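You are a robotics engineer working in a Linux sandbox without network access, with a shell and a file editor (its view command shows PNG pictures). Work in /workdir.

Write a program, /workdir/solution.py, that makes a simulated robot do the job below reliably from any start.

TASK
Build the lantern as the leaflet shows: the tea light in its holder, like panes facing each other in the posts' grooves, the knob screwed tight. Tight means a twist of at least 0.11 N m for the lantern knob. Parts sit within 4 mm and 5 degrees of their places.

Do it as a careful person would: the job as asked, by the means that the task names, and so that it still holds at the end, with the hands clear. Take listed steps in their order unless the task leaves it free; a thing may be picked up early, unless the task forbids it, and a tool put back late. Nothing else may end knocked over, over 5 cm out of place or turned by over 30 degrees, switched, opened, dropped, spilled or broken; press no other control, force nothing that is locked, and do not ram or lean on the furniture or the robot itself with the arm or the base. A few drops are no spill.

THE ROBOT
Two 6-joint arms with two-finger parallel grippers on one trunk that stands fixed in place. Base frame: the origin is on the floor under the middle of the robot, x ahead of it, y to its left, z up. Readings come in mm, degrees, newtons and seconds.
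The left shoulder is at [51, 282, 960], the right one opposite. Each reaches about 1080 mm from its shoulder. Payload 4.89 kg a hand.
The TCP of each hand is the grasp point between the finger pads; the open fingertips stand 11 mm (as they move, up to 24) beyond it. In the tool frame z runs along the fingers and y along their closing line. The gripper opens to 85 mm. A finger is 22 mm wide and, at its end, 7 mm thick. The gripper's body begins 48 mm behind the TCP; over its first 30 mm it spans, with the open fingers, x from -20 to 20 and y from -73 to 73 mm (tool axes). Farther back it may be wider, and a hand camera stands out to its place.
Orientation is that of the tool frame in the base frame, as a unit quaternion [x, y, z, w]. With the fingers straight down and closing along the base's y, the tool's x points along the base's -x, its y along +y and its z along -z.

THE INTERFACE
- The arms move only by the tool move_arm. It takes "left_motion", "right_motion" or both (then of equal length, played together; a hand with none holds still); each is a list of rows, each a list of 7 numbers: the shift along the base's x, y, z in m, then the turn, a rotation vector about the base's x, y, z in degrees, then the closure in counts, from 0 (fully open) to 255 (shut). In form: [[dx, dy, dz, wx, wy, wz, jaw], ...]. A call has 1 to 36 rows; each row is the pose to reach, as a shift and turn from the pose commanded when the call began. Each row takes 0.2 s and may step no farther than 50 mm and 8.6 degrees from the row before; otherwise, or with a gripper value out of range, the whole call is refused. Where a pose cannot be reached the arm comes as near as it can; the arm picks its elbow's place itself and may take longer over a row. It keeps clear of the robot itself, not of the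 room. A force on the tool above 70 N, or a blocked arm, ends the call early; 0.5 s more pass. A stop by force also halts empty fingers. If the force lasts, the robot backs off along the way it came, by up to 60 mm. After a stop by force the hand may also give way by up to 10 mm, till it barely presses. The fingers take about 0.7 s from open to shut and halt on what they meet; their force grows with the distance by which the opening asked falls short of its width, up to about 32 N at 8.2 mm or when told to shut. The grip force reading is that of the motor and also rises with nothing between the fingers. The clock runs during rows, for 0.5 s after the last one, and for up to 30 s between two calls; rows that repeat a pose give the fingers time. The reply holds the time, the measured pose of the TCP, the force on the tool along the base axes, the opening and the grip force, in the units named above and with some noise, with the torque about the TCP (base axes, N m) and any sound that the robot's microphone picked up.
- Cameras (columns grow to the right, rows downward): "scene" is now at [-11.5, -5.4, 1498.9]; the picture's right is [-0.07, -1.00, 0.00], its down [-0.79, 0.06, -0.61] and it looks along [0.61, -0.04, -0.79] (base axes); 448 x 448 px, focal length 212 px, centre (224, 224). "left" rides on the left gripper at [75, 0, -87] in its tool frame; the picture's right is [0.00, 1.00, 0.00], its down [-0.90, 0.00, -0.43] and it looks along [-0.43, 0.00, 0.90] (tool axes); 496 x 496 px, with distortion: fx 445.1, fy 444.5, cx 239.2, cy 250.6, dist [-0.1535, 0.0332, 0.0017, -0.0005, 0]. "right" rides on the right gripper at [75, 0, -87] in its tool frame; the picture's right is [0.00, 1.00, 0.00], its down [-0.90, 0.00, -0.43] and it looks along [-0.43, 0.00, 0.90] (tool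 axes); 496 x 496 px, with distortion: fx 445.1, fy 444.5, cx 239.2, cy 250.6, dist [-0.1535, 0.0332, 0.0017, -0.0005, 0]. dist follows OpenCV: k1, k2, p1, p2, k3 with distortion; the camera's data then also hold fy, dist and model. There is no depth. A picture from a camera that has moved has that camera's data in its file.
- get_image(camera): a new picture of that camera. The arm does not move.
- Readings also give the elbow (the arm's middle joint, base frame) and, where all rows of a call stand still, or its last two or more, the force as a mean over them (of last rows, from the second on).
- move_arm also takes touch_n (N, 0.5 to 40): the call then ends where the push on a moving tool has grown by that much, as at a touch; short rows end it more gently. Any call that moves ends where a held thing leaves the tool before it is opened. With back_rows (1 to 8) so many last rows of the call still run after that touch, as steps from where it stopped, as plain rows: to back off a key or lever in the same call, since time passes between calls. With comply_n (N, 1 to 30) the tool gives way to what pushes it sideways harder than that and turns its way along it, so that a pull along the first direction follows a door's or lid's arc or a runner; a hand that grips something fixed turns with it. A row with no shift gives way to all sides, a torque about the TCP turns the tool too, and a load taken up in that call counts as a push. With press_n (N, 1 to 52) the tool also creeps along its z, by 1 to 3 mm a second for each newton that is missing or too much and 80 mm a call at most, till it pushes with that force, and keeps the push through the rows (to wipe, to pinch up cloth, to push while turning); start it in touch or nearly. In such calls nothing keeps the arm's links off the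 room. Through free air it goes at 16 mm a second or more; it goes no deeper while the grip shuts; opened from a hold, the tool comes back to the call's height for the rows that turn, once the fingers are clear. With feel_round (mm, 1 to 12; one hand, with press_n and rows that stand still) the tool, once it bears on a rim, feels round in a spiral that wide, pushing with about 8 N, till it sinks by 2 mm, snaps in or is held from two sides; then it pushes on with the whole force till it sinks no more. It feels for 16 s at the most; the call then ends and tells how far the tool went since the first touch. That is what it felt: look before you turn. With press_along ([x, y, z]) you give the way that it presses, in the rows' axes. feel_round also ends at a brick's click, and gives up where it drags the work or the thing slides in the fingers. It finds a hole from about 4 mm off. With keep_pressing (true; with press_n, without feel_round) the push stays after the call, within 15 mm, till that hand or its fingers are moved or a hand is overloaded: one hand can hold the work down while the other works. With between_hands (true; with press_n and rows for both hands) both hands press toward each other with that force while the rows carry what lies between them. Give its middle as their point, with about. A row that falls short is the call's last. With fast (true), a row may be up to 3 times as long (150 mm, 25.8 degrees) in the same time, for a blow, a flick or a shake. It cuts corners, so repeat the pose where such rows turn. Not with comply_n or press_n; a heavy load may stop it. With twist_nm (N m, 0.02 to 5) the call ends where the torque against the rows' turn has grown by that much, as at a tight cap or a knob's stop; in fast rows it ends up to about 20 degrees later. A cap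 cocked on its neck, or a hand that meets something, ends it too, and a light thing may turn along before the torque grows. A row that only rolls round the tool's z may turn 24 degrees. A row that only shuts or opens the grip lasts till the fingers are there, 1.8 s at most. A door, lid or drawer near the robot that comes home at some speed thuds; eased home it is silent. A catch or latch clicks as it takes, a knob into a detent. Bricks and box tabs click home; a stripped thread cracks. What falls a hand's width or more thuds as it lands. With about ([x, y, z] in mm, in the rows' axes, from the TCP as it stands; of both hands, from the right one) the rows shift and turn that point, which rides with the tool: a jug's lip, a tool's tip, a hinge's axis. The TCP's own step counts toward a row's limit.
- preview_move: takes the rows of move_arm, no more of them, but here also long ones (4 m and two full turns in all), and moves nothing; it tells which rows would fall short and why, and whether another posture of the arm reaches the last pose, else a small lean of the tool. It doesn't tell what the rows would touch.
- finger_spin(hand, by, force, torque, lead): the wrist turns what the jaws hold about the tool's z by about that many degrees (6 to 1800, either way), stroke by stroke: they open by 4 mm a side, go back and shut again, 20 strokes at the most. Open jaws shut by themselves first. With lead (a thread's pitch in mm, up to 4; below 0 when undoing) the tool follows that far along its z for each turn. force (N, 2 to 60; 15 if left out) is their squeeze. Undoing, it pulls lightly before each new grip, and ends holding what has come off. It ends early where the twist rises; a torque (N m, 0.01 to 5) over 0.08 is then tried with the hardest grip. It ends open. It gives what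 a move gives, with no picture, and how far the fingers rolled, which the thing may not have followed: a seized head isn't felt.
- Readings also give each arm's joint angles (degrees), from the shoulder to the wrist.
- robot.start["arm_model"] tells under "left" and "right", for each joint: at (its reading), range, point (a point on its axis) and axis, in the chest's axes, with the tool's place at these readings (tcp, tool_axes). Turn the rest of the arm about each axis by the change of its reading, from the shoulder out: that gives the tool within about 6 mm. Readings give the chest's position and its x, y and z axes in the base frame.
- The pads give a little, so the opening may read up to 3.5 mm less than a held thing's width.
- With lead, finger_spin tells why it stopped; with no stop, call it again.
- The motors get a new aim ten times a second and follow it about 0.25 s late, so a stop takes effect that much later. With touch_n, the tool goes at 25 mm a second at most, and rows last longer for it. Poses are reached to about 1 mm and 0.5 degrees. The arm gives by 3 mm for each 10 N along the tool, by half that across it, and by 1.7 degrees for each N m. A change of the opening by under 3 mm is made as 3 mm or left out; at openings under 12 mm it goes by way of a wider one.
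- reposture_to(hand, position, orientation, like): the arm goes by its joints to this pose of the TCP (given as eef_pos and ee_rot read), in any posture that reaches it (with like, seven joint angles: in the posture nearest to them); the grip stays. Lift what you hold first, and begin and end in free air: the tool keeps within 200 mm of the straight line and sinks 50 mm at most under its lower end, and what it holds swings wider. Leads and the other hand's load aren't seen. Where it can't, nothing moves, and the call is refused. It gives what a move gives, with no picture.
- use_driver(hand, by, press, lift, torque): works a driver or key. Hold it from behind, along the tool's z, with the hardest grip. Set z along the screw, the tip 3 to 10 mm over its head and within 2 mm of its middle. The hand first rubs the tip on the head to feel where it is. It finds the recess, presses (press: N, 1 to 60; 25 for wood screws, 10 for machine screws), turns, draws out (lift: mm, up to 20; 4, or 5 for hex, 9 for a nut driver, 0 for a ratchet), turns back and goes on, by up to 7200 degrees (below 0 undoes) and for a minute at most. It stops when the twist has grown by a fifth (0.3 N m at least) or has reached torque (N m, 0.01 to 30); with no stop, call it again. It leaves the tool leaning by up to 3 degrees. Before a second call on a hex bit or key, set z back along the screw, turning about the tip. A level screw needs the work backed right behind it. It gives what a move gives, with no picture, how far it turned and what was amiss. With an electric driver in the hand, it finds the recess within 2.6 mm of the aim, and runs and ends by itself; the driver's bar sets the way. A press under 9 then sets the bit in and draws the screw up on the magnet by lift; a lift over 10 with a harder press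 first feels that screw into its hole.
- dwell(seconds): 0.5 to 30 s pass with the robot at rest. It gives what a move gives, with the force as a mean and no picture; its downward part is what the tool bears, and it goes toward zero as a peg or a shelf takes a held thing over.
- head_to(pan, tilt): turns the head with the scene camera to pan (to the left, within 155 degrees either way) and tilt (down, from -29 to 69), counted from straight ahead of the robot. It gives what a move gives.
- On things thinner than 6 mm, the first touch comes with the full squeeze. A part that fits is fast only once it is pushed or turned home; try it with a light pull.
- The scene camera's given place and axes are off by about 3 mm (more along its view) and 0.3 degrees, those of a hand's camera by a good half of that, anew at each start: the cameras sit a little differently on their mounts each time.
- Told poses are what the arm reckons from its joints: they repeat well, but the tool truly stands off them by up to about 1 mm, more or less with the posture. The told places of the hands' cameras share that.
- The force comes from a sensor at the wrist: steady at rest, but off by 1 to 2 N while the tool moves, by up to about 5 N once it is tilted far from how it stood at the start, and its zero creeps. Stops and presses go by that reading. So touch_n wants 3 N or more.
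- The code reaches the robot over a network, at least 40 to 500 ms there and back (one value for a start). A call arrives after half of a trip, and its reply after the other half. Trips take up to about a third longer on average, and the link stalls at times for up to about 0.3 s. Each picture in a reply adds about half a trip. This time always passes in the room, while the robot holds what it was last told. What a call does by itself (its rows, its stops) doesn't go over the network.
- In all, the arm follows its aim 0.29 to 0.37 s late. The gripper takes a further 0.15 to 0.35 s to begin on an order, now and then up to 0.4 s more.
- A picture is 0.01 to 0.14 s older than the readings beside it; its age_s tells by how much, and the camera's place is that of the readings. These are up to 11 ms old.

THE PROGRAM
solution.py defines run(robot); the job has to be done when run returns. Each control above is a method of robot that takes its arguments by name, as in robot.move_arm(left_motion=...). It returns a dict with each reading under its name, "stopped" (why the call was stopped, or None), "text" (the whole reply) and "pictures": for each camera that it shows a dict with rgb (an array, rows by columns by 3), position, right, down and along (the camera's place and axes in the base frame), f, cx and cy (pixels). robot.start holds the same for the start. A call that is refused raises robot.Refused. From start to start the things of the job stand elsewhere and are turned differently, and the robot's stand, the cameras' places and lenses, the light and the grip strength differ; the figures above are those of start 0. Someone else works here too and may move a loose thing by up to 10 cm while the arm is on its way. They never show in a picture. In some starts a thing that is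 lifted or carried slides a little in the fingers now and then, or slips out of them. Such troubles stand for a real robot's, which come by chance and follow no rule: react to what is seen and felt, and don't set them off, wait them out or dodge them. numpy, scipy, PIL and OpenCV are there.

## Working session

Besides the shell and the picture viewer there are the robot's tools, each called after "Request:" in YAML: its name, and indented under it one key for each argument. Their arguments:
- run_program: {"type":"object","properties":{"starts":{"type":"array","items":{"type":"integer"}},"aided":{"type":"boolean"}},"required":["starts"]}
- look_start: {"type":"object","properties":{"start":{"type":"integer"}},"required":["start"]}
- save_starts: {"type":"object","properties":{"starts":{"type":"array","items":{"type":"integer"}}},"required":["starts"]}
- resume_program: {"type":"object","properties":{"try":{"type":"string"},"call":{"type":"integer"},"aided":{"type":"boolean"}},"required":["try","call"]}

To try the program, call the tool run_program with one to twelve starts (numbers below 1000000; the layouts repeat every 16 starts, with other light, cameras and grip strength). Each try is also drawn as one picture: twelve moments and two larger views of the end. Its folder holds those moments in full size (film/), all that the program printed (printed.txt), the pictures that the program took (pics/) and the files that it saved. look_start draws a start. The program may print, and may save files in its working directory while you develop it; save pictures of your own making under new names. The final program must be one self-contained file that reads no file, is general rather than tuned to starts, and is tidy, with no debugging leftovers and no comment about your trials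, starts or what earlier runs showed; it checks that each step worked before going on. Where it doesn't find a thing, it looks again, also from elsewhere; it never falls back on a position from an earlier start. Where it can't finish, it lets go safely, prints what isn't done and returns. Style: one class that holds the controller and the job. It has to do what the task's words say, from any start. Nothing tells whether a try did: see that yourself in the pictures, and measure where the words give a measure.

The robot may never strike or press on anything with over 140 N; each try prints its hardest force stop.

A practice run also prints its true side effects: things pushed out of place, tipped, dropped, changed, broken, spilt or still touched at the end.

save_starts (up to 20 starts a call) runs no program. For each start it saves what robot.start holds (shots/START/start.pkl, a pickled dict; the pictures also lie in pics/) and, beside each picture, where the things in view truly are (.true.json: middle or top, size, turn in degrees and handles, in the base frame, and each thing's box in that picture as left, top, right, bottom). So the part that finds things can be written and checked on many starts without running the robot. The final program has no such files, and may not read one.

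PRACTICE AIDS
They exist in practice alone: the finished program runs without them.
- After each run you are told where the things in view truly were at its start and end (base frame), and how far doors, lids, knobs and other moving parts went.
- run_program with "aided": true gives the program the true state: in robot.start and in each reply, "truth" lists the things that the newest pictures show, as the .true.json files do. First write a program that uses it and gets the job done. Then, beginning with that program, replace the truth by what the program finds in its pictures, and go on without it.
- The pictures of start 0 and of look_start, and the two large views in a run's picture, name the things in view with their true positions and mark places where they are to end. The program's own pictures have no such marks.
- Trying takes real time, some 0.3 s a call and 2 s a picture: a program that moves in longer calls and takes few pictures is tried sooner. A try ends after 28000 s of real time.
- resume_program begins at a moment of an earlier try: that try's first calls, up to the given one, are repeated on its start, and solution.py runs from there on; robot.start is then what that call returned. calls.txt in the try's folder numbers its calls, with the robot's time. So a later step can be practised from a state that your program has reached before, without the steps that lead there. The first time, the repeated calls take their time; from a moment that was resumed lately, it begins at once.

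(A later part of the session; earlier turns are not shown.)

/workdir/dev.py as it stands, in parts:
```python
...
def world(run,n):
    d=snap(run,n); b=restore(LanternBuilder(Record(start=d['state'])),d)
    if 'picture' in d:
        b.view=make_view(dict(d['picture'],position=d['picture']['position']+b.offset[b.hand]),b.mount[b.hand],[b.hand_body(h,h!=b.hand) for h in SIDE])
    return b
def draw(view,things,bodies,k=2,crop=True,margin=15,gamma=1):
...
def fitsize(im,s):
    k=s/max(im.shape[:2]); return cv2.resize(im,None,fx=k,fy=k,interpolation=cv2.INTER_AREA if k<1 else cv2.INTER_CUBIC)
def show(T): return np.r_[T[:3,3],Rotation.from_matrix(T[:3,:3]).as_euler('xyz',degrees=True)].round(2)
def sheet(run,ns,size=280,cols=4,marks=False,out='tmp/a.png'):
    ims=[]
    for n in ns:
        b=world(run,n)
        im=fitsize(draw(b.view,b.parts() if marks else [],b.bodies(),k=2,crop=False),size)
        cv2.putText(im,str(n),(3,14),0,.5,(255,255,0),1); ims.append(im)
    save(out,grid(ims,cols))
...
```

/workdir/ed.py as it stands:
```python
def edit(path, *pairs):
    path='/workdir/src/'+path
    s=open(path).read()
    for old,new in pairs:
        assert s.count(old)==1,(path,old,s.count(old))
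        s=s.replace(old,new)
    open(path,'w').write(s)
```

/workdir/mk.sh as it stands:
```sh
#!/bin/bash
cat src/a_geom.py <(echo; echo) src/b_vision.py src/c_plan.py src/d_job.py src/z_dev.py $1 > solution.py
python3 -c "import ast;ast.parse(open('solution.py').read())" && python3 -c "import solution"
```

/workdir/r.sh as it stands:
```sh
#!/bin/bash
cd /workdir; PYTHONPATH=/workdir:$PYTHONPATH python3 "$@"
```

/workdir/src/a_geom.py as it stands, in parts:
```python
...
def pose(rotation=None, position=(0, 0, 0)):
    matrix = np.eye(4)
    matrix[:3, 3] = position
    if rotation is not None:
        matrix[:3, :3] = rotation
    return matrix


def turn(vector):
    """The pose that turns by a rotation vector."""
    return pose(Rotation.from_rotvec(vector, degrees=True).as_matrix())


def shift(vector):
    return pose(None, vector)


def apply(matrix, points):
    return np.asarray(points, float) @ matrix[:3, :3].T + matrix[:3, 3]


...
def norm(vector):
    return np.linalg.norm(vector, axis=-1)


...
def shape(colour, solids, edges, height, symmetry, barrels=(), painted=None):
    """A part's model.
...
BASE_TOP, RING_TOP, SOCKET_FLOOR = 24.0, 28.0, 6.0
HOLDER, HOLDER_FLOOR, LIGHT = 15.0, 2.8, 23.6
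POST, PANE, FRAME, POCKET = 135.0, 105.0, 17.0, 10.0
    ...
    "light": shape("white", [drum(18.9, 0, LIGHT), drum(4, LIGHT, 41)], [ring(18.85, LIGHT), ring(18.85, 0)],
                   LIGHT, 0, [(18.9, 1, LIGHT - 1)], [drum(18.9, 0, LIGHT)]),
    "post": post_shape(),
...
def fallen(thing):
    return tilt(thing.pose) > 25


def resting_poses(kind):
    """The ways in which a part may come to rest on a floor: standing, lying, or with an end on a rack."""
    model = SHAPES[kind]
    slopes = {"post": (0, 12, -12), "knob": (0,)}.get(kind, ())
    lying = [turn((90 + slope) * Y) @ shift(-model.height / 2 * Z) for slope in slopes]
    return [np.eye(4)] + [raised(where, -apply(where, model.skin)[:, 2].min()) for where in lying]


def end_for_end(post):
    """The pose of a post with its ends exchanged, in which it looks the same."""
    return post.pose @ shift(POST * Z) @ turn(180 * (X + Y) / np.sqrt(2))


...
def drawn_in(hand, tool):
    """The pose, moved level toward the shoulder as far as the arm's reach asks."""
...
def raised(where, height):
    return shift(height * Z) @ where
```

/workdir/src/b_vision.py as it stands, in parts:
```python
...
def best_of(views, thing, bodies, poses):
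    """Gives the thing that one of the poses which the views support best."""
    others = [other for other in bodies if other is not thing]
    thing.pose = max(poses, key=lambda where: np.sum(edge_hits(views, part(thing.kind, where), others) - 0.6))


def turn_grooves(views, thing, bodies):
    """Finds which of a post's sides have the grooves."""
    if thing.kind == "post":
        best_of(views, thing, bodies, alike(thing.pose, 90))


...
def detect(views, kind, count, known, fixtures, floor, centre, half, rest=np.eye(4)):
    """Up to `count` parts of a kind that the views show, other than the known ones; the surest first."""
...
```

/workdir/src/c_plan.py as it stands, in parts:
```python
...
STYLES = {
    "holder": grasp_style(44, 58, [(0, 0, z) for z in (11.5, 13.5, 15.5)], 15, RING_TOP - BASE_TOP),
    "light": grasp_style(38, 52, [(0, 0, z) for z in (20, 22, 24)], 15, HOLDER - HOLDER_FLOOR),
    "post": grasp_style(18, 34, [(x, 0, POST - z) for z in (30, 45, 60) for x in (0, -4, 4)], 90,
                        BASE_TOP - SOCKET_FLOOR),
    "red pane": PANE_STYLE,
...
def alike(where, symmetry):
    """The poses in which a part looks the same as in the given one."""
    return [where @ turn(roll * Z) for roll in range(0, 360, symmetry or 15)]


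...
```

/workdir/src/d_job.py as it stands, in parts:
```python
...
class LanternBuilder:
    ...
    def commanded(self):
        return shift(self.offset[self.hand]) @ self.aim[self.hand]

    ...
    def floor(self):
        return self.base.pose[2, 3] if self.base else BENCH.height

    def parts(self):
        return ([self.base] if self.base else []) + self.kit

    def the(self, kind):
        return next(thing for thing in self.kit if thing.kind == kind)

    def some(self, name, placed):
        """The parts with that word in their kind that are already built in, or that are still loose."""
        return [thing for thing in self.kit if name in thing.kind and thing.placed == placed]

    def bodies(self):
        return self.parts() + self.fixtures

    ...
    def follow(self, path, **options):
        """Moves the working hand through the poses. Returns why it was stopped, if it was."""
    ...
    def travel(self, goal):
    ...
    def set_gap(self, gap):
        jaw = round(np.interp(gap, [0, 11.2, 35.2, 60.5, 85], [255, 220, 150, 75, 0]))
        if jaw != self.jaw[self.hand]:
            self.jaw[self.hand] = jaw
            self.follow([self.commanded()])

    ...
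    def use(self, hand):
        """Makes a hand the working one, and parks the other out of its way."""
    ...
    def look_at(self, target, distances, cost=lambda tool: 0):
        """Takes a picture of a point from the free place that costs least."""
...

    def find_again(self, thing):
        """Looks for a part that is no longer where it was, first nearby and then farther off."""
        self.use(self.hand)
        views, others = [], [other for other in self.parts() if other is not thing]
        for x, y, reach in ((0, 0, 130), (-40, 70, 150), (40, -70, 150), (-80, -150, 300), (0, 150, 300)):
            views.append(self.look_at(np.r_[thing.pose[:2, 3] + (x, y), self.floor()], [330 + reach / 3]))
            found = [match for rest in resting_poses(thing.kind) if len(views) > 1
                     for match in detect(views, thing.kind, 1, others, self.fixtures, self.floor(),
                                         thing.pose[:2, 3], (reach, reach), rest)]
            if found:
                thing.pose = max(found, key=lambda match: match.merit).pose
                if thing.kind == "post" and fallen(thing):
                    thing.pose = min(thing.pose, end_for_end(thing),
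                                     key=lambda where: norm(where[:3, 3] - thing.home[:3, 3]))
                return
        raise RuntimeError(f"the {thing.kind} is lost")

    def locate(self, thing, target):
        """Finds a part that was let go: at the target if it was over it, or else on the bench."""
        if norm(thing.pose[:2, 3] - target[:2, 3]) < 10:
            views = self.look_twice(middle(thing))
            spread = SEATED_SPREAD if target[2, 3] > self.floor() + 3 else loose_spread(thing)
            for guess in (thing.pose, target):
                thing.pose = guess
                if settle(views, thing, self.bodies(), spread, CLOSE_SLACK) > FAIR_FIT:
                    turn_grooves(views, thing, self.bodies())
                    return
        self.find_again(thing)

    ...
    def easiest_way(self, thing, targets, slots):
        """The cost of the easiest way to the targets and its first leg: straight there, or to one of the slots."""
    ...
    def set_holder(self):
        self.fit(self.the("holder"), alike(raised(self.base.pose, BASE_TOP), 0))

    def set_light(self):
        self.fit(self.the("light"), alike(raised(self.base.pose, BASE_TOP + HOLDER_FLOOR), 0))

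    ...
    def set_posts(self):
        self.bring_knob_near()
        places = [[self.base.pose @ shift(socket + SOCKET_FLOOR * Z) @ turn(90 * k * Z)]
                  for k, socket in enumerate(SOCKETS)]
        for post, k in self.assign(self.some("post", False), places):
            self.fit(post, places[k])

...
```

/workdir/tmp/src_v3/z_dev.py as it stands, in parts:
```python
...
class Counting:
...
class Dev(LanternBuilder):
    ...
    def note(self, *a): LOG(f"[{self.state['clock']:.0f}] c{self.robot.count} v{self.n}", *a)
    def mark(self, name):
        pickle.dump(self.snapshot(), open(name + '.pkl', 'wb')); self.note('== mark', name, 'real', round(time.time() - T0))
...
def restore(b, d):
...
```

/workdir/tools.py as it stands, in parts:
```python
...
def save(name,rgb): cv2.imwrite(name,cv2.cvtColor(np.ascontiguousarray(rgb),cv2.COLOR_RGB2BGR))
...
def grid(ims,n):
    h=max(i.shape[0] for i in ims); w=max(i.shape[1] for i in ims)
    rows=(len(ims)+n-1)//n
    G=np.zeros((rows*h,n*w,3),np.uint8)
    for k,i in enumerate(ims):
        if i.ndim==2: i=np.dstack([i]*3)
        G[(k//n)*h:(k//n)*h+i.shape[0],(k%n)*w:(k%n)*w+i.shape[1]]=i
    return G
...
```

```bash
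cd /workdir && cat runs/01[578]_*/log.txt | grep '!!' | sed 's/^ *!! [0-9]* //; s/[0-9.]\+/N/g' | cut -c1-260 | sort | uniq -c | sort -rn | head -30; sed -n 1,40p runs/018_start91/log.txt | cut -c1-200
```

```text
     64 the twist at the wrist rose to the torque asked for []
      7 stopped in row N (right hand): the held thing left the tool; the commanded pose is now the measured one []
      2 stopped in row N (right hand): the held thing left the tool; the commanded pose is now the measured one ['heard: thud']
      1 stopped in row N (left hand): the held thing left the tool; the commanded pose is now the measured one ['heard: thud']
      1 None ['heard: thud']
[116] c50 v19 == mark survey real 177
[116] c50 v19 == mark take050 real 180
[116] c50 v19 plan holder right 4 [ 664.   -235.72  796.44  178.54    0.26 -165.  ] [ 729.05 -100.24  792.94   -0.1     0.12    0.18]
[141] c54 v20 sight holder 0.94 [ 0.38 -0.25 -0.51 -0.97 -0.16  0.  ]
[142] c56 v21 sight holder 0.95 [ 0.43 -0.04 -0.03 -0.47 -0.35  0.  ]
[145] c59 v22 sight holder 0.96 [-0.28 -0.03  0.06 -0.08  0.08  0.  ]
[149] c61 v22 gap 42.5 21.8 [665.1, -235.3, 830.9]
   !! 62 stopped in row 7 (right hand): the held thing left the tool; the commanded pose is now the measured one []
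[151] c62 v22 MISHAP RuntimeError: a part slipped out of the fingers 32.0 [729.6, -99.9, 852.4]
[151] c62 v22 == mark mishap062 real 242
[154] c66 v24 placed holder 0.97 [-0.26 -0.58 -0.02  0.06 -0.13  0.93]
[154] c66 v24 == mark set_holder real 256
[154] c66 v24 == mark take066 real 257
[154] c66 v24 plan light right 1 [ 625.12  -46.42  805.76 -179.73   -0.69 -180.  ] [ 729.05 -100.24  795.74   -0.06    0.14   15.18]
[159] c69 v25 sight light 0.97 [ 0.24  0.02 -0.29 -0.1  -0.51  0.  ]
[161] c71 v26 sight light 0.93 [ 0.78  0.15 -0.12  0.1  -0.69  0.  ]
[165] c74 v27 sight light 0.96 [-0.23  0.08  0.06 -0.09 -0.12  0.  ]
   !! 76 stopped in row 5 (right hand): the held thing left the tool; the commanded pose is now the measured one []
[168] c76 v27 gap 0.0 17.4 [625.6, -46.5, 840.4]
[168] c76 v27 MISHAP RuntimeError: a part slipped out of the fingers 0.0 [625.6, -46.5, 840.4]
[168] c76 v27 == mark mishap076 real 277
[177] c83 v29 FOUND light [626.34 -47.91 768.93  -1.02   0.59  -0.  ] moved [  1.33  -1.34 -34.68]
[177] c83 v29 placed light 0.91 [-85.36  77.42 -26.94  -0.92   0.47 -15.18]
[177] c83 v29 == mark take083 real 291
[177] c83 v29 plan light right 1 [ 626.71  -47.26  805.61 -178.98   -0.59  180.  ] [ 729.05 -100.24  795.74   -0.06    0.14   15.18]
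[183] c86 v30 sight light 0.99 [ 0.36  0.24 -0.32  0.43 -0.49  0.  ]
[184] c88 v31 sight light 0.98 [ 0.17 -0.07 -0.06  0.02 -0.64  0.  ]
[188] c91 v32 sight light 0.96 [ 0.57  0.2  -0.01  0.6  -0.38 -0.01]
[192] c93 v32 gap 37.1 22.1 [626.6, -47.7, 840.0]
[198] c97 v34 grip 0.87 [-0.66 -0.43 -0.37  0.06  1.44  0.13] off [-0.04 -0.02  0.09] at [-0.41 -0.3  40.95  0.04  1.53 -0.37]
[200] c100 v36 grip 0.88 [ 0.16 -0.06 -0.68 -0.12  0.62  0.11] off [-0.05  0.19  0.16] at [-0.68  0.06 24.89  0.07  0.66 -0.01]
[207] c103 v36 tap from [ 0.37  0.22 16.  ] to [ 0.27 -0.38  1.4 ] [0.1, -0.1, 1.0]
[207] c105 v38 grip 0.95 [ 1.27  0.44  0.45 -0.07 -2.56 -0.02] off [-0.08 -0.07 -0.06] at [ 0.02 -0.01  0.91 -0.14 -2.32  0.02]
[210] c109 v40 placed light 0.98 [ 0.34 -0.18  0.17 -0.43 -1.24 -0.5 ]
[210] c109 v40 == mark set_light real 345
[210] c109 v40 == mark take109 real 363
[210] c109 v40 plan post right 6 [ 654.2   164.89  892.13 -179.67    0.49  -90.05] [ 779.22 -150.07  774.92    0.12    0.1    90.18]
[229] c113 v41 sight post 0.91 [  -0.46    0.36    0.      0.05   -0.24 -359.61]
[230] c115 v42 sight post 0.94 [-0.15  0.17  0.   -0.03 -0.09  0.07]
[235] c118 v43 sight post 0.97 [  0.28  -0.32   0.     0.3   -0.05 358.68]
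```

View /workdir/runs/018_start91/film.png

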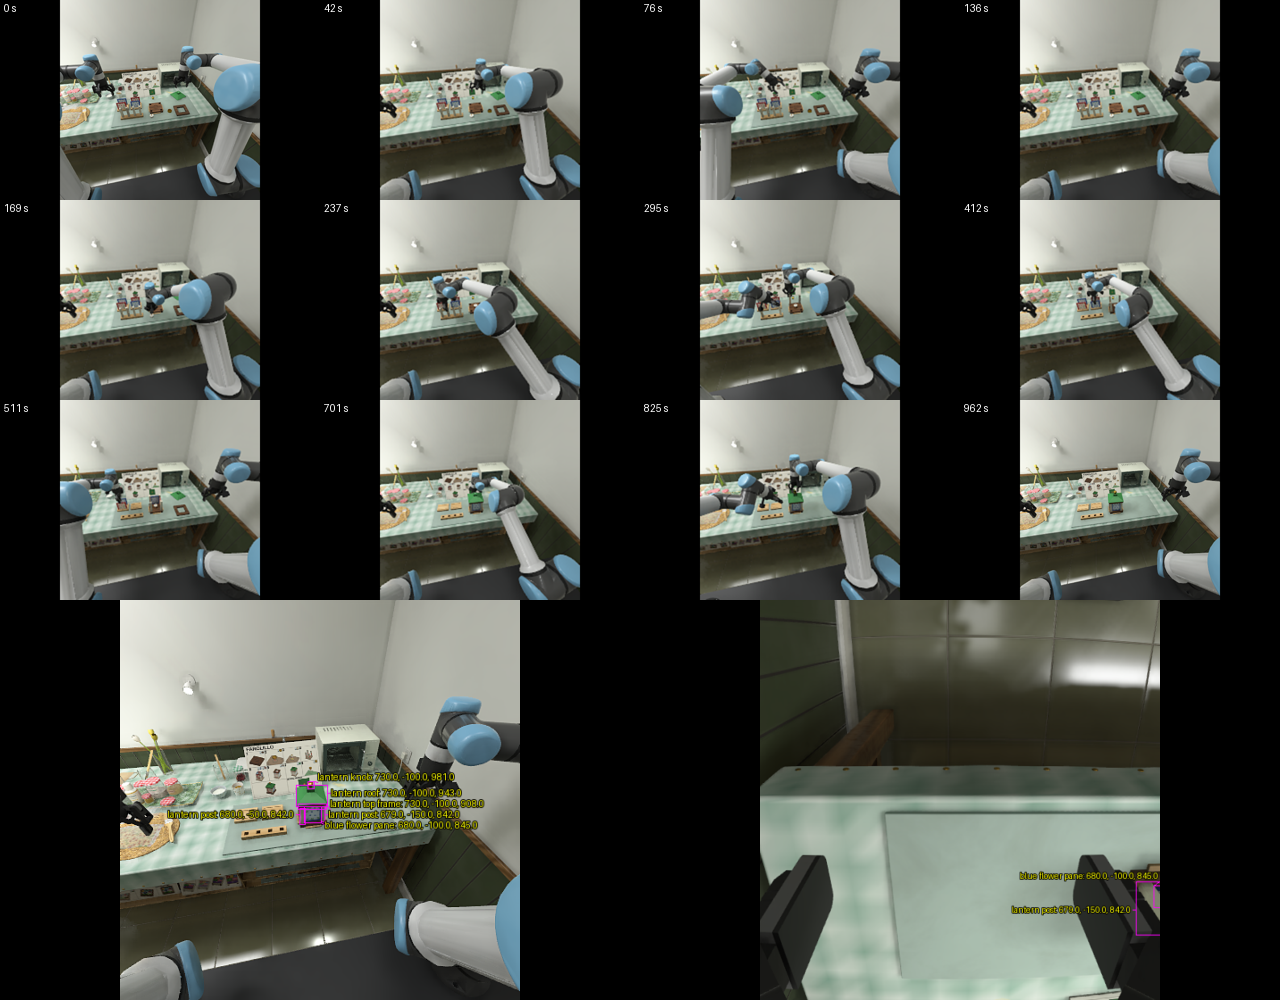

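```bash
cd /workdir && grep -H -A4 "MISHAP.*slipped\|MISHAP.*not well" runs/*/log.txt | grep "MISHAP\|FOUND\|placed" | sed 's/runs.//; s/.log.txt//; s/RuntimeError: //' | cut -c1-190
```

```text
014_start56:[212] c114 v44 MISHAP a part slipped out of the fingers 0.0 [929.9, -78.2, 838.3]
014_start56-[219] c120 v46 FOUND knob [932.66 -82.2  769.02  -0.44   0.29  -0.  ] moved [  0.22  -4.27 -33.96]
014_start56-[219] c120 v46 placed knob 0.96 [236.    20.42   0.41  -0.44   0.29  -0.  ]
015_start64:[232] c119 v44 MISHAP a part slipped out of the fingers 0.0 [734.3, -34.8, 1052.6]
015_start65:[792] c398 v148 MISHAP a part slipped out of the fingers 0.0 [756.3, -404.0, 957.7]
015_start65-[799] c404 v150 FOUND frame [ 754.96 -455.73  769.32   -0.66    0.33   -0.73] moved [  -0.99   -0.26 -161.44]
015_start65-[799] c404 v150 placed frame 0.89 [ -73.29 -255.99 -130.92   -0.67    0.3    -0.48]
015_start75:[653] c387 v143 MISHAP a part slipped out of the fingers 0.0 [896.6, -400.1, 1002.5]
015_start75-[660] c393 v145 FOUND roof [ 924.63 -398.03  765.02    3.16    6.4    27.16] moved [  27.69    1.07 -172.79]
015_start75-[660] c393 v145 placed roof 0.7 [ 193.68 -297.87 -144.33    3.16    6.4    27.15]
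017_start81:[1212] c651 v236 MISHAP a part slipped out of the fingers 0.0 [925.3, -455.2, 868.0]
017_start81-[1224] c658 v238 FOUND roof [ 924.97 -454.95  768.05   -0.08    0.08   -0.36] moved [  0.22  -0.02 -34.54]
017_start81-[1224] c658 v238 placed roof 0.92 [  95.72 -254.47 -141.09   -0.08    0.08   -0.27]
017_start81:[1288] c696 v252 MISHAP a part slipped out of the fingers 0.0 [953.5, -351.3, 981.0]
017_start81-[1297] c703 v254 FOUND knob [ 968.46 -350.87  763.37   -0.37   -0.33    0.  ] moved [  12.52    0.08 -182.07]
017_start81-[1297] c703 v254 placed knob 0.27 [ 139.45 -149.72 -207.82   -0.37   -0.33    0.31]
017_start82:[249] c116 v44 MISHAP a part slipped out of the fingers 0.0 [776.0, 7.7, 1051.4]
017_start82-[259] c123 v46 FOUND post [ 759.8    32.61  768.13    0.11    0.03 -132.23] moved [ -16.48   24.7  -160.  ]
017_start82-[259] c123 v46 placed post 0.93 [ 69.55 -82.82  -6.11   0.3    0.18  47.91]
017_start83:[233] c115 v44 MISHAP a part slipped out of the fingers 0.0 [786.2, -215.8, 884.1]
017_start83-[242] c122 v46 FOUND knob [ 830.71 -141.59  769.41    0.27    0.17   -0.  ] moved [ 44.67  73.85 -79.78]
017_start83-[242] c122 v46 placed knob 0.64 [ 45.48 161.35   0.33   0.27   0.17  14.99]
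017_start88:[361] c201 v77 MISHAP a part slipped out of the fingers 0.0 [773.8, -96.8, 944.9]
017_start88-[370] c210 v81 FOUND post [751.   -85.07 768.93  -0.04  -0.13 -88.26] moved [-28.18  19.96  -7.13]
017_start88-[370] c210 v81 placed post 0.85 [-15.99 -29.02  -6.11   0.09  -0.08   1.79]
017_start88:[669] c394 v139 MISHAP the red pane is not well in the fingers 2.9 [835.4, -196.5, 988.8]
018_start91:[151] c62 v22 MISHAP a part slipped out of the fingers 32.0 [729.6, -99.9, 852.4]
018_start91-[154] c66 v24 placed holder 0.97 [-0.26 -0.58 -0.02  0.06 -0.13  0.93]
018_start91:[168] c76 v27 MISHAP a part slipped out of the fingers 0.0 [625.6, -46.5, 840.4]
018_start91-[177] c83 v29 FOUND light [626.34 -47.91 768.93  -1.02   0.59  -0.  ] moved [  1.33  -1.34 -34.68]
018_start91-[177] c83 v29 placed light 0.91 [-85.36  77.42 -26.94  -0.92   0.47 -15.18]
```

```bash
cd /workdir && grep "== mark" runs/018_start92/log.txt | cut -c1-80; cat > e9.py <<'E'
class Dropper(Dev):
    drops = []
    def insert(self, target, depth):
        if self.drops and self.drops[0][0] in self.held.kind and target[2, 3] > self.floor() + 3:
            _, x, y = self.drops.pop(0)
            self.travel(drawn_in(self.hand, shift((x, y, 0)) @ raised(target, depth + 28) @ inverse(self.grip)))
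            kind, held = self.held.kind, self.held
            self.held = None; self.set_gap(STYLES[kind].opening); self.follow([self.commanded()] * 4); self.set_gap(0); self.held = held
            self.note('DROPPED', kind, x, y)
            raise RuntimeError('dropped for the test')
        super().insert(target, depth)
E
cat > tmp/e.py <<'E'
from ed import edit
edit('d_job.py',
('''    def find_again(self, thing):
        """Looks for a part that is no longer where it was, first nearby and then farther off."""
        self.use(self.hand)
        views, others = [], [other for other in self.parts() if other is not thing]
        for x, y, reach in ((0, 0, 130), (-40, 70, 150), (40, -70, 150), (-80, -150, 300), (0, 150, 300)):
            views.append(self.look_at(np.r_[thing.pose[:2, 3] + (x, y), self.floor()], [330 + reach / 3]))
            found = [match for rest in resting_poses(thing.kind) if len(views) > 1
                     for match in detect(views, thing.kind, 1, others, self.fixtures, self.floor(),
                                         thing.pose[:2, 3], (reach, reach), rest)]
''','''    def landings(self, thing, reach):
        """Where a lost part may rest, as (height, centre, half size): on the bench, or on what is built."""
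        levels = [(self.floor(), thing.pose[:2, 3], (reach, reach))]
        if thing.pose[2, 3] > self.floor() + 10 and norm(thing.pose[:2, 3] - self.base.pose[:2, 3]) < 160:
            tops = [apply(other.pose, other.shape.height * Z)[2] for other in [self.base] + self.some("", True)]
            levels += [(top, self.base.pose[:2, 3], (66, 66)) for top in {tops[0], max(tops)}]
        return levels

    def find_again(self, thing):
        """Looks for a part that is no longer where it was, first nearby and then farther off."""
        self.use(self.hand)
        views, others = [], [other for other in self.parts() if other is not thing]
        for x, y, reach in ((0, 0, 130), (-40, 70, 150), (40, -70, 150), (-80, -150, 300), (0, 150, 300)):
            views.append(self.look_at(np.r_[thing.pose[:2, 3] + (x, y), self.floor()], [330 + reach / 3]))
            found = [match for rest in resting_poses(thing.kind) if len(views) > 1
                     for landing in self.landings(thing, reach)
                     for match in detect(views, thing.kind, 1, others, self.fixtures, *landing, rest)]
'''))
E
./r.sh tmp/e.py; cat e9.py - > e10.py <<'E'
def run(robot):
    b = restore(Dropper(Counting(robot)), '/workdir/runs/018_start92/take050.pkl')
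    b.drops = [('holder', 16, 3), ('holder', -35, 20), ('light', 45, 5), ('light', 13, 0), ('post', 14, 10)]
    try: b.set_holder(); b.set_light(); b.set_posts()
    except RuntimeError as e: print('FAILED', e)
    b.mark('end')
E
./mk.sh e10.py
```

```text
[124] c50 v19 == mark survey real 188
[124] c50 v19 == mark take050 real 190
[179] c76 v30 == mark set_holder real 294
[179] c76 v30 == mark take076 real 294
[221] c104 v41 == mark set_light real 351
[221] c104 v41 == mark take104 real 369
[276] c132 v52 == mark take132 real 442
[320] c159 v63 == mark take159 real 520
[370] c190 v74 == mark take190 real 600
[422] c221 v85 == mark set_posts real 681
[422] c221 v85 == mark take221 real 686
[477] c250 v96 == mark take250 real 780
[540] c284 v107 == mark take284 real 899
[596] c314 v118 == mark take314 real 1014
[651] c344 v129 == mark set_panes real 1102
[651] c344 v129 == mark take344 real 1102
[700] c374 v140 == mark set_frame real 1182
[700] c374 v140 == mark take374 real 1183
[745] c402 v151 == mark set_roof real 1260
[745] c402 v151 == mark take402 real 1260
[787] c429 v162 == mark set_knob real 1326
[1018] c467 v178 == mark tighten_knob real 1667
[1028] c470 v178 == mark end real 1677
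```

Request:
resume_program:
  try: "018_start92"
  call: 50

```text
start 92: the program ran to its end; ended at 293 s after 98 calls; force stops 0; side effects: none; picture: runs/019_start92/film.png
truly, at the start (base frame, mm): tea light holder middle [665.0, -235.0, 776.0], turned -90.0 degrees; battery tea light middle [745.0, -235.0, 790.0], turned -90.0 degrees; lantern post middle [655.0, 55.0, 836.0], turned 0.0 degrees; lantern post middle [655.0, 110.0, 836.0], turned -90.0 degrees; lantern post middle [655.0, 165.0, 836.0], turned 180.0 degrees; lantern post middle [655.0, 220.0, 836.0], turned -90.0 degrees; berry pane middle [766.0, 235.0, 821.0], turned -90.0 degrees; blue flower pane middle [766.0, 100.0, 821.0], turned -90.0 degrees; berry pane middle [826.0, 100.0, 821.0], turned -90.0 degrees; blue flower pane middle [826.0, 235.0, 821.0], turned -90.0 degrees; lantern top frame middle [657.0, -355.0, 777.0], turned -90.0 degrees; lantern roof middle [825.0, -355.0, 803.0], turned -90.0 degrees; lantern knob middle [922.0, -235.0, 774.0], turned -112.0 degrees; lantern base middle [730.0, -100.0, 783.0], turned -90.0 degrees; lantern work board middle [735.0, -100.0, 775.0], turned -90.0 degrees; paint cup middle [1020.0, 300.0, 790.0], turned -90.0 degrees
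truly, at the end (base frame, mm): tea light holder middle [730.0, -100.0, 800.0], turned -93.0 degrees; battery tea light middle [918.0, -107.0, 778.0], turned 151.0 degrees; lantern post middle [655.0, 55.0, 836.0], turned 0.0 degrees; lantern post middle [655.0, 110.0, 836.0], turned -90.0 degrees; lantern post middle [655.0, 165.0, 836.0], turned 180.0 degrees; lantern post middle [655.0, 220.0, 836.0], turned -90.0 degrees; berry pane middle [766.0, 235.0, 821.0], turned -90.0 degrees; blue flower pane middle [766.0, 100.0, 821.0], turned -90.0 degrees; berry pane middle [826.0, 100.0, 821.0], turned -90.0 degrees; blue flower pane middle [826.0, 235.0, 821.0], turned -90.0 degrees; lantern top frame middle [657.0, -355.0, 777.0], turned -90.0 degrees; lantern roof middle [825.0, -355.0, 803.0], turned -90.0 degrees; lantern knob middle [922.0, -235.0, 774.0], turned -112.0 degrees; lantern work board middle [735.0, -100.0, 775.0], turned -90.0 degrees; lantern base middle [730.0, -100.0, 783.0], turned -90.0 degrees; lantern leaflet middle [1025.0, 20.0, 893.0], turned -90.0 degrees
truly, parts that move: drying box door turns from 0 (shut) to 110 (open) degrees: 0 at the start, 0 to 0 on the way, 0 at the end
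Starting on the holder again: dropped for the test.
Starting on the holder again: dropped for the test.
Starting on the light again: dropped for the test.
FAILED the light is lost
```

```bash
cd /workdir && cut -c1-190 runs/019_start92/log.txt; cat > tmp/q6.py <<'E'
from dev import *
import sys
sheet(sys.argv[1],[int(x) for x in sys.argv[2:]],size=330,cols=4)
E
./r.sh tmp/q6.py 019_start92 $(grep FOUND runs/019_start92/log.txt | sed 's/.* v\([0-9]*\) FOUND.*/\1/') $(ls runs/019_start92/v*.pkl | tail -5 | sed 's/.*v0*//; s/.pkl//')
```

```text
[125] c50 v0 == mark take050 real 109
[125] c50 v0 plan holder right 5 [ 664.61 -236.16  795.92  179.08    0.25 -165.  ] [ 729.72 -100.96  792.61   -0.09    0.01   -0.15]
[135] c54 v1 sight holder 0.94 [ 0.2   0.05 -0.32 -0.53 -0.37  0.  ]
[136] c56 v2 sight holder 0.95 [-0.23 -0.25 -0.01 -0.4   0.11  0.  ]
[140] c59 v3 sight holder 0.98 [ 0.42  0.12  0.12  0.03 -0.35  0.  ]
[145] c61 v3 gap 42.3 40.8 [664.6, -235.7, 831.0]
[152] c65 v3 DROPPED holder 16 3
[152] c65 v3 MISHAP RuntimeError: dropped for the test 0.0 [746.1, -97.8, 852.2]
[152] c65 v3 == mark mishap065 real 135
[162] c72 v5 FOUND holder [746.07 -98.2  796.83   0.02  -0.6   -0.  ] moved [ -0.03  -0.49 -28.48]
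[162] c72 v5 placed holder 0.94 [16.34  2.79  4.23  0.11 -0.61  0.15]
[162] c72 v5 == mark take072 real 146
[162] c72 v5 plan holder right 5 [ 745.78  -98.21  824.23 -179.87    0.58 -165.  ] [ 729.72 -100.96  792.61   -0.09    0.01   -0.15]
[168] c75 v6 sight holder 0.95 [-0.31  0.39 -0.15  0.05  0.7   0.  ]
[170] c77 v7 sight holder 0.9 [-0.01 -0.1  -0.06 -0.04 -0.17  0.  ]
[173] c80 v8 sight holder 0.95 [ 0.02  0.14  0.02  0.   -0.08  0.  ]
[178] c82 v8 gap 42.8 40.5 [745.5, -97.8, 859.7]
[184] c86 v8 DROPPED holder -35 20
[184] c86 v8 MISHAP RuntimeError: dropped for the test 0.0 [695.0, -81.0, 853.2]
[184] c86 v8 == mark mishap086 real 169
[194] c93 v10 FOUND holder [690.31 -79.88 792.64   0.1   -0.48  -0.  ] moved [ -4.87   1.21 -32.6 ]
[194] c93 v10 placed holder 0.74 [-39.47  20.97   0.06   0.19  -0.49   0.15]
[194] c93 v10 == mark take093 real 179
[194] c93 v10 plan holder left 7 [690.08 -79.93 820.05 179.68   0.36 150.  ] [ 729.72 -100.96  792.61   -0.09    0.01   -0.15]
[208] c97 v11 sight holder 0.67 [ 4.   -0.65  0.17  0.08  0.6   0.  ]
[210] c99 v12 sight holder 0.66 [ 0.42 -0.2   0.39 -0.71 -2.24  0.01]
[214] c102 v13 sight holder 0.65 [ 0.19 -0.44  0.12  0.09 -0.85  0.  ]
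[218] c104 v13 gap 44.0 40.6 [694.4, -79.2, 856.3]
[224] c108 v15 grip 0.87 [ 3.08  0.39 -1.76 -0.17 -6.23 -0.1 ] off [ 0.5  -0.38  0.06] at [-0.11  1.12 33.59 -3.03 -5.57  0.61]
[226] c111 v17 grip 0.89 [-0.4  -0.13  0.26  0.14 -0.37 -0.13] off [-0.01  0.09 -0.09] at [ 0.04  0.32 15.45 -0.45 -0.43  0.12]
[232] c113 v17 tap from [0.   0.3  7.79] to [0.05 0.41 0.79] [0.2, 0.4, 0.2]
[232] c115 v19 grip 0.94 [ 0.04  0.19 -0.41  0.04 -0.02  0.05] off [-0.24  0.01 -0.25] at [-0.08  0.56  0.95  0.1   0.01  0.17]
[236] c119 v21 placed holder 0.92 [-0.26  0.54 -0.08  0.03  0.18  0.65]
[236] c119 v21 == mark set_holder real 229
[236] c119 v21 == mark take119 real 229
[236] c119 v21 plan light right 0 [ 744.93 -235.92  805.32 -179.89   -0.74 -165.  ] [ 729.72 -100.96  795.41   -0.09    0.01   -0.15]
[249] c124 v22 sight light 0.97 [-0.12  0.05 -0.21 -0.28 -0.64  0.  ]
[251] c126 v23 sight light 0.93 [ 0.26 -0.03 -0.05 -0.29 -0.77  0.  ]
[256] c129 v24 sight light 0.82 [ 0.32 -0.12  0.04 -0.08 -0.64  0.  ]
[260] c131 v24 gap 37.5 40.6 [744.2, -236.2, 839.6]
[269] c135 v24 DROPPED light 45 5
[269] c135 v24 MISHAP RuntimeError: dropped for the test 0.0 [774.0, -96.6, 872.4]
[269] c135 v24 == mark mishap135 real 259
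[293] c148 v29 == mark end real 290
```

View /workdir/tmp/a.png

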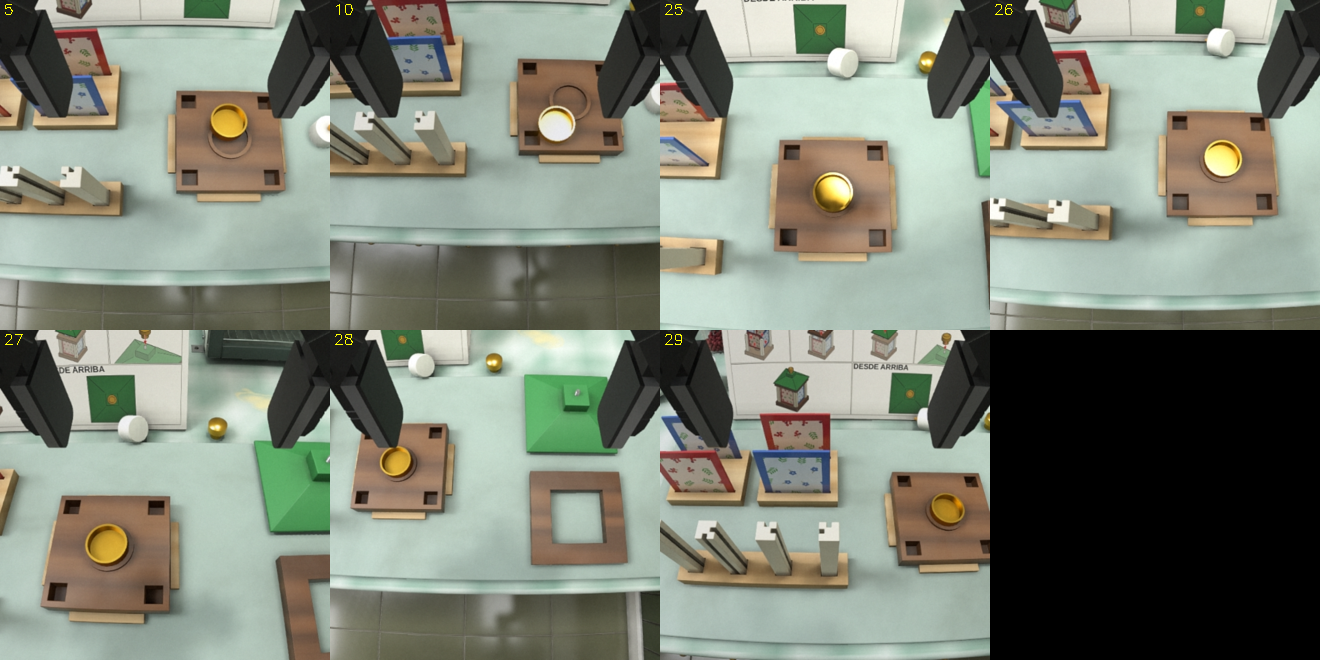

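```bash
cd /workdir && cat > tmp/q9.py <<'E'
from dev import *
ims=[]
for n in (31,32,33,34,35,36,37,38):
    b=world('018_start92',n); t=b.the('light')
    t.shape.barrels=[(18.9,1,LIGHT-1),(3.6,27,35)]
    ims.append(fitsize(draw(b.view,[t],b.bodies(),k=6,margin=35),330))
save('tmp/a.png',grid(ims,4))
E
./r.sh tmp/q9.py
```

```text
(no output)
```

View /workdir/tmp/a.png

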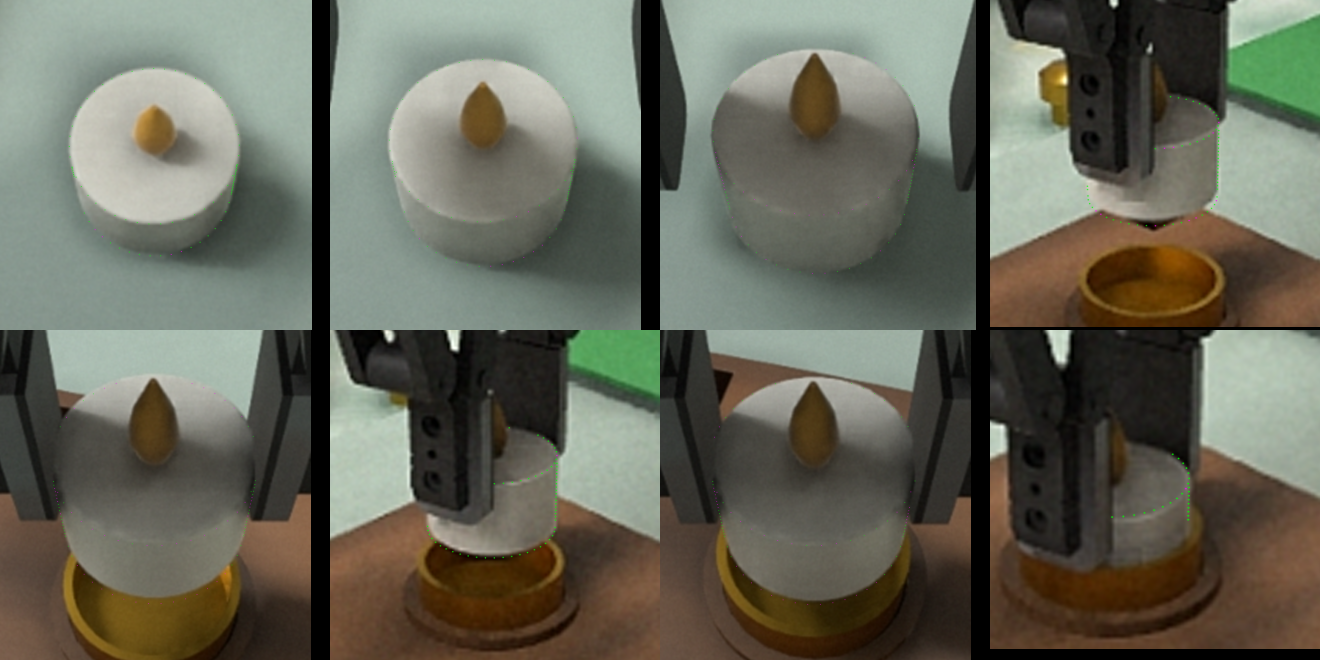

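```bash
cd /workdir && cat > tmp/e.py <<'E'
from ed import edit
edit('a_geom.py',
("LIGHT, 0, [(18.9, 1, LIGHT - 1)], [drum","LIGHT, 0, [(18.9, 1, LIGHT - 1), (4.2, 27, 34)], [drum"),
('{"post": (0, 12, -12), "knob": (0,)}','{"post": (0, 12, -12), "knob": (0,), "light": (0,)}'))
E
./r.sh tmp/e.py; cat > tmp/q9.py <<'E'
from dev import *
run='019_start92'
b=world(run,25); t=b.the('light'); views=[]
others=[o for o in b.parts() if o is not t]
for n,reach in zip(range(25,30),(130,150,150,300,300)):
    views.append(world(run,n).view); t0=time.time()
    found=[m for rest in resting_poses('light') if len(views)>1 for L in b.landings(t,reach) for m in detect(views,'light',1,others,b.fixtures,*L,rest)]
    print(n,[(round(m.merit,2),show(m.pose),m.pose[:3,2]) for m in found],time.time()-t0)
    if found: best=max(found,key=lambda m:m.merit)
t.pose=best.pose
ims=[fitsize(draw(v,[t],b.bodies(),k=8,margin=20),330) for v in views[:4]]
save('tmp/a.png',grid(ims,4))
w=b.easiest_way(t,alike(raised(b.base.pose,BASE_TOP+HOLDER_FLOOR),0),[t.home]); print(w.cost,w.plan and show(t.pose@w.plan.grasp))
E
./r.sh tmp/q9.py
```

```text
25 [] 8.940696716308594e-05
26 [(np.float64(1.08), array([ 920.16, -105.36,  775.6 ,  -11.84,   62.4 , -136.76]), array([-0.49, -0.74,  0.45]))] 2.870030641555786
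27 [(np.float64(1.16), array([ 909.07, -122.76,  786.08,  176.48,   62.42, -126.88]), array([ 0.48,  0.74, -0.46]))] 3.631875991821289
28 [(np.float64(1.16), array([ 909.39, -122.71,  785.76,  170.26,   62.36, -134.12]), array([ 0.49,  0.74, -0.46]))] 5.628480672836304
29 [] 18.17966389656067
1000 None
```

View /workdir/tmp/a.png

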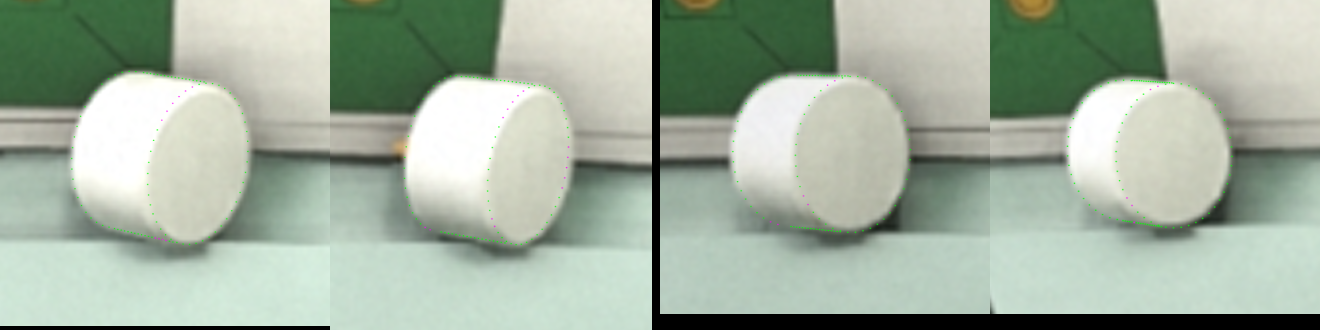

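```bash
cd /workdir && cat > tmp/e.py <<'E'
from ed import edit
edit('a_geom.py',
('''def end_for_end(post):
    """The pose of a post with its ends exchanged, in which it looks the same."""
    return post.pose @ shift(POST * Z) @ turn(180 * (X + Y) / np.sqrt(2))''',
'''def end_for_end(thing):
    """The pose of a part with its ends exchanged. A post then looks the same."""
    return thing.pose @ shift(thing.shape.height * Z) @ turn(180 * (X + Y) / np.sqrt(2))'''))
edit('b_vision.py',
('''def turn_grooves(views, thing, bodies):
    """Finds which of a post's sides have the grooves."""
    if thing.kind == "post":
        best_of(views, thing, bodies, alike(thing.pose, 90))
''','''def tell_sides(views, thing, bodies):
    """Finds which of a post's sides have the grooves, or which end of another fallen part is its top."""
    if thing.kind == "post":
        best_of(views, thing, bodies, alike(thing.pose, 90))
    elif fallen(thing):
        best_of(views, thing, bodies, [thing.pose, end_for_end(thing)])
'''),
("    turn_grooves(views, thing, bodies)\n","    tell_sides(views, thing, bodies)\n"))
edit('d_job.py',("turn_grooves(","tell_sides("))
E
./r.sh tmp/e.py; ./r.sh tmp/q9.py; cat e9.py - > e10.py <<'E'
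def run(robot):
    b = restore(Dropper(Counting(robot)), '/workdir/runs/018_start92/take076.pkl')
    b.drops = [('light', 13, 0), ('light', -5, -43), ('post', 14, 10), ('post', -10, -40)]
    try: b.set_light(); b.set_posts()
    except RuntimeError as e: print('FAILED', e)
    b.mark('end')
E
./mk.sh e10.py
```

```text
25 [] 7.891654968261719e-05
26 [(np.float64(1.16), array([ 908.39, -122.93,  786.6 , -117.54,    5.89,  -36.66]), array([ 0.49,  0.74, -0.46]))] 3.47554349899292
27 [(np.float64(1.16), array([ 909.07, -122.76,  786.08,  176.48,   62.42, -126.88]), array([ 0.48,  0.74, -0.46]))] 5.0273168087005615
28 [(np.float64(1.16), array([ 909.39, -122.71,  785.76,  170.26,   62.36, -134.12]), array([ 0.49,  0.74, -0.46]))] 6.854176998138428
29 [] 18.98842477798462
1000 None
```

Request:
resume_program:
  try: "018_start92"
  call: 76

```text
start 92: the program ran to its end; ended at 449 s after 136 calls; force stops 0; side effects: none; picture: runs/020_start92/film.png
truly, at the start (base frame, mm): tea light holder middle [665.0, -235.0, 776.0], turned -90.0 degrees; battery tea light middle [745.0, -235.0, 790.0], turned -90.0 degrees; lantern post middle [655.0, 55.0, 836.0], turned 0.0 degrees; lantern post middle [655.0, 110.0, 836.0], turned -90.0 degrees; lantern post middle [655.0, 165.0, 836.0], turned 180.0 degrees; lantern post middle [655.0, 220.0, 836.0], turned -90.0 degrees; berry pane middle [766.0, 235.0, 821.0], turned -90.0 degrees; blue flower pane middle [766.0, 100.0, 821.0], turned -90.0 degrees; berry pane middle [826.0, 100.0, 821.0], turned -90.0 degrees; blue flower pane middle [826.0, 235.0, 821.0], turned -90.0 degrees; lantern top frame middle [657.0, -355.0, 777.0], turned -90.0 degrees; lantern roof middle [825.0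, -355.0, 803.0], turned -90.0 degrees; lantern knob middle [922.0, -235.0, 774.0], turned -112.0 degrees; lantern base middle [730.0, -100.0, 783.0], turned -90.0 degrees; lantern work board middle [735.0, -100.0, 775.0], turned -90.0 degrees; paint cup middle [1020.0, 300.0, 790.0], turned -90.0 degrees
truly, at the end (base frame, mm): tea light holder middle [730.0, -100.0, 800.0], turned -90.0 degrees; battery tea light middle [730.0, -100.0, 817.0], turned -10.0 degrees; lantern post middle [655.0, 55.0, 836.0], turned 0.0 degrees; lantern post middle [747.0, 30.0, 778.0], turned 81.0 degrees; lantern post middle [655.0, 165.0, 836.0], turned 180.0 degrees; lantern post middle [655.0, 220.0, 836.0], turned -90.0 degrees; berry pane middle [766.0, 235.0, 821.0], turned -90.0 degrees; blue flower pane middle [766.0, 100.0, 821.0], turned -90.0 degrees; berry pane middle [826.0, 100.0, 821.0], turned -90.0 degrees; blue flower pane middle [826.0, 235.0, 821.0], turned -90.0 degrees; lantern top frame middle [657.0, -355.0, 777.0], turned -90.0 degrees; lantern roof middle [825.0, -355.0, 803.0], turned -90.0 degrees; lantern knob middle [922.0, -235.0, 774.0], turned -112.0 degrees; lantern base middle [730.0, -100.0, 783.0], turned -90.0 degrees; lantern work board middle [735.0, -100.0, 775.0], turned -90.0 degrees; lantern leaflet middle [1025.0, 20.0, 893.0], turned -90.0 degrees
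truly, parts that move: drying box door turns from 0 (shut) to 110 (open) degrees: 0 at the start, 0 to 0 on the way, 0 at the end
Starting on the light again: dropped for the test.
Starting on the light again: dropped for the test.
Starting on the post again: dropped for the test.
Starting on the post again: a part slipped out of the fingers.
FAILED the post could not be set in
```

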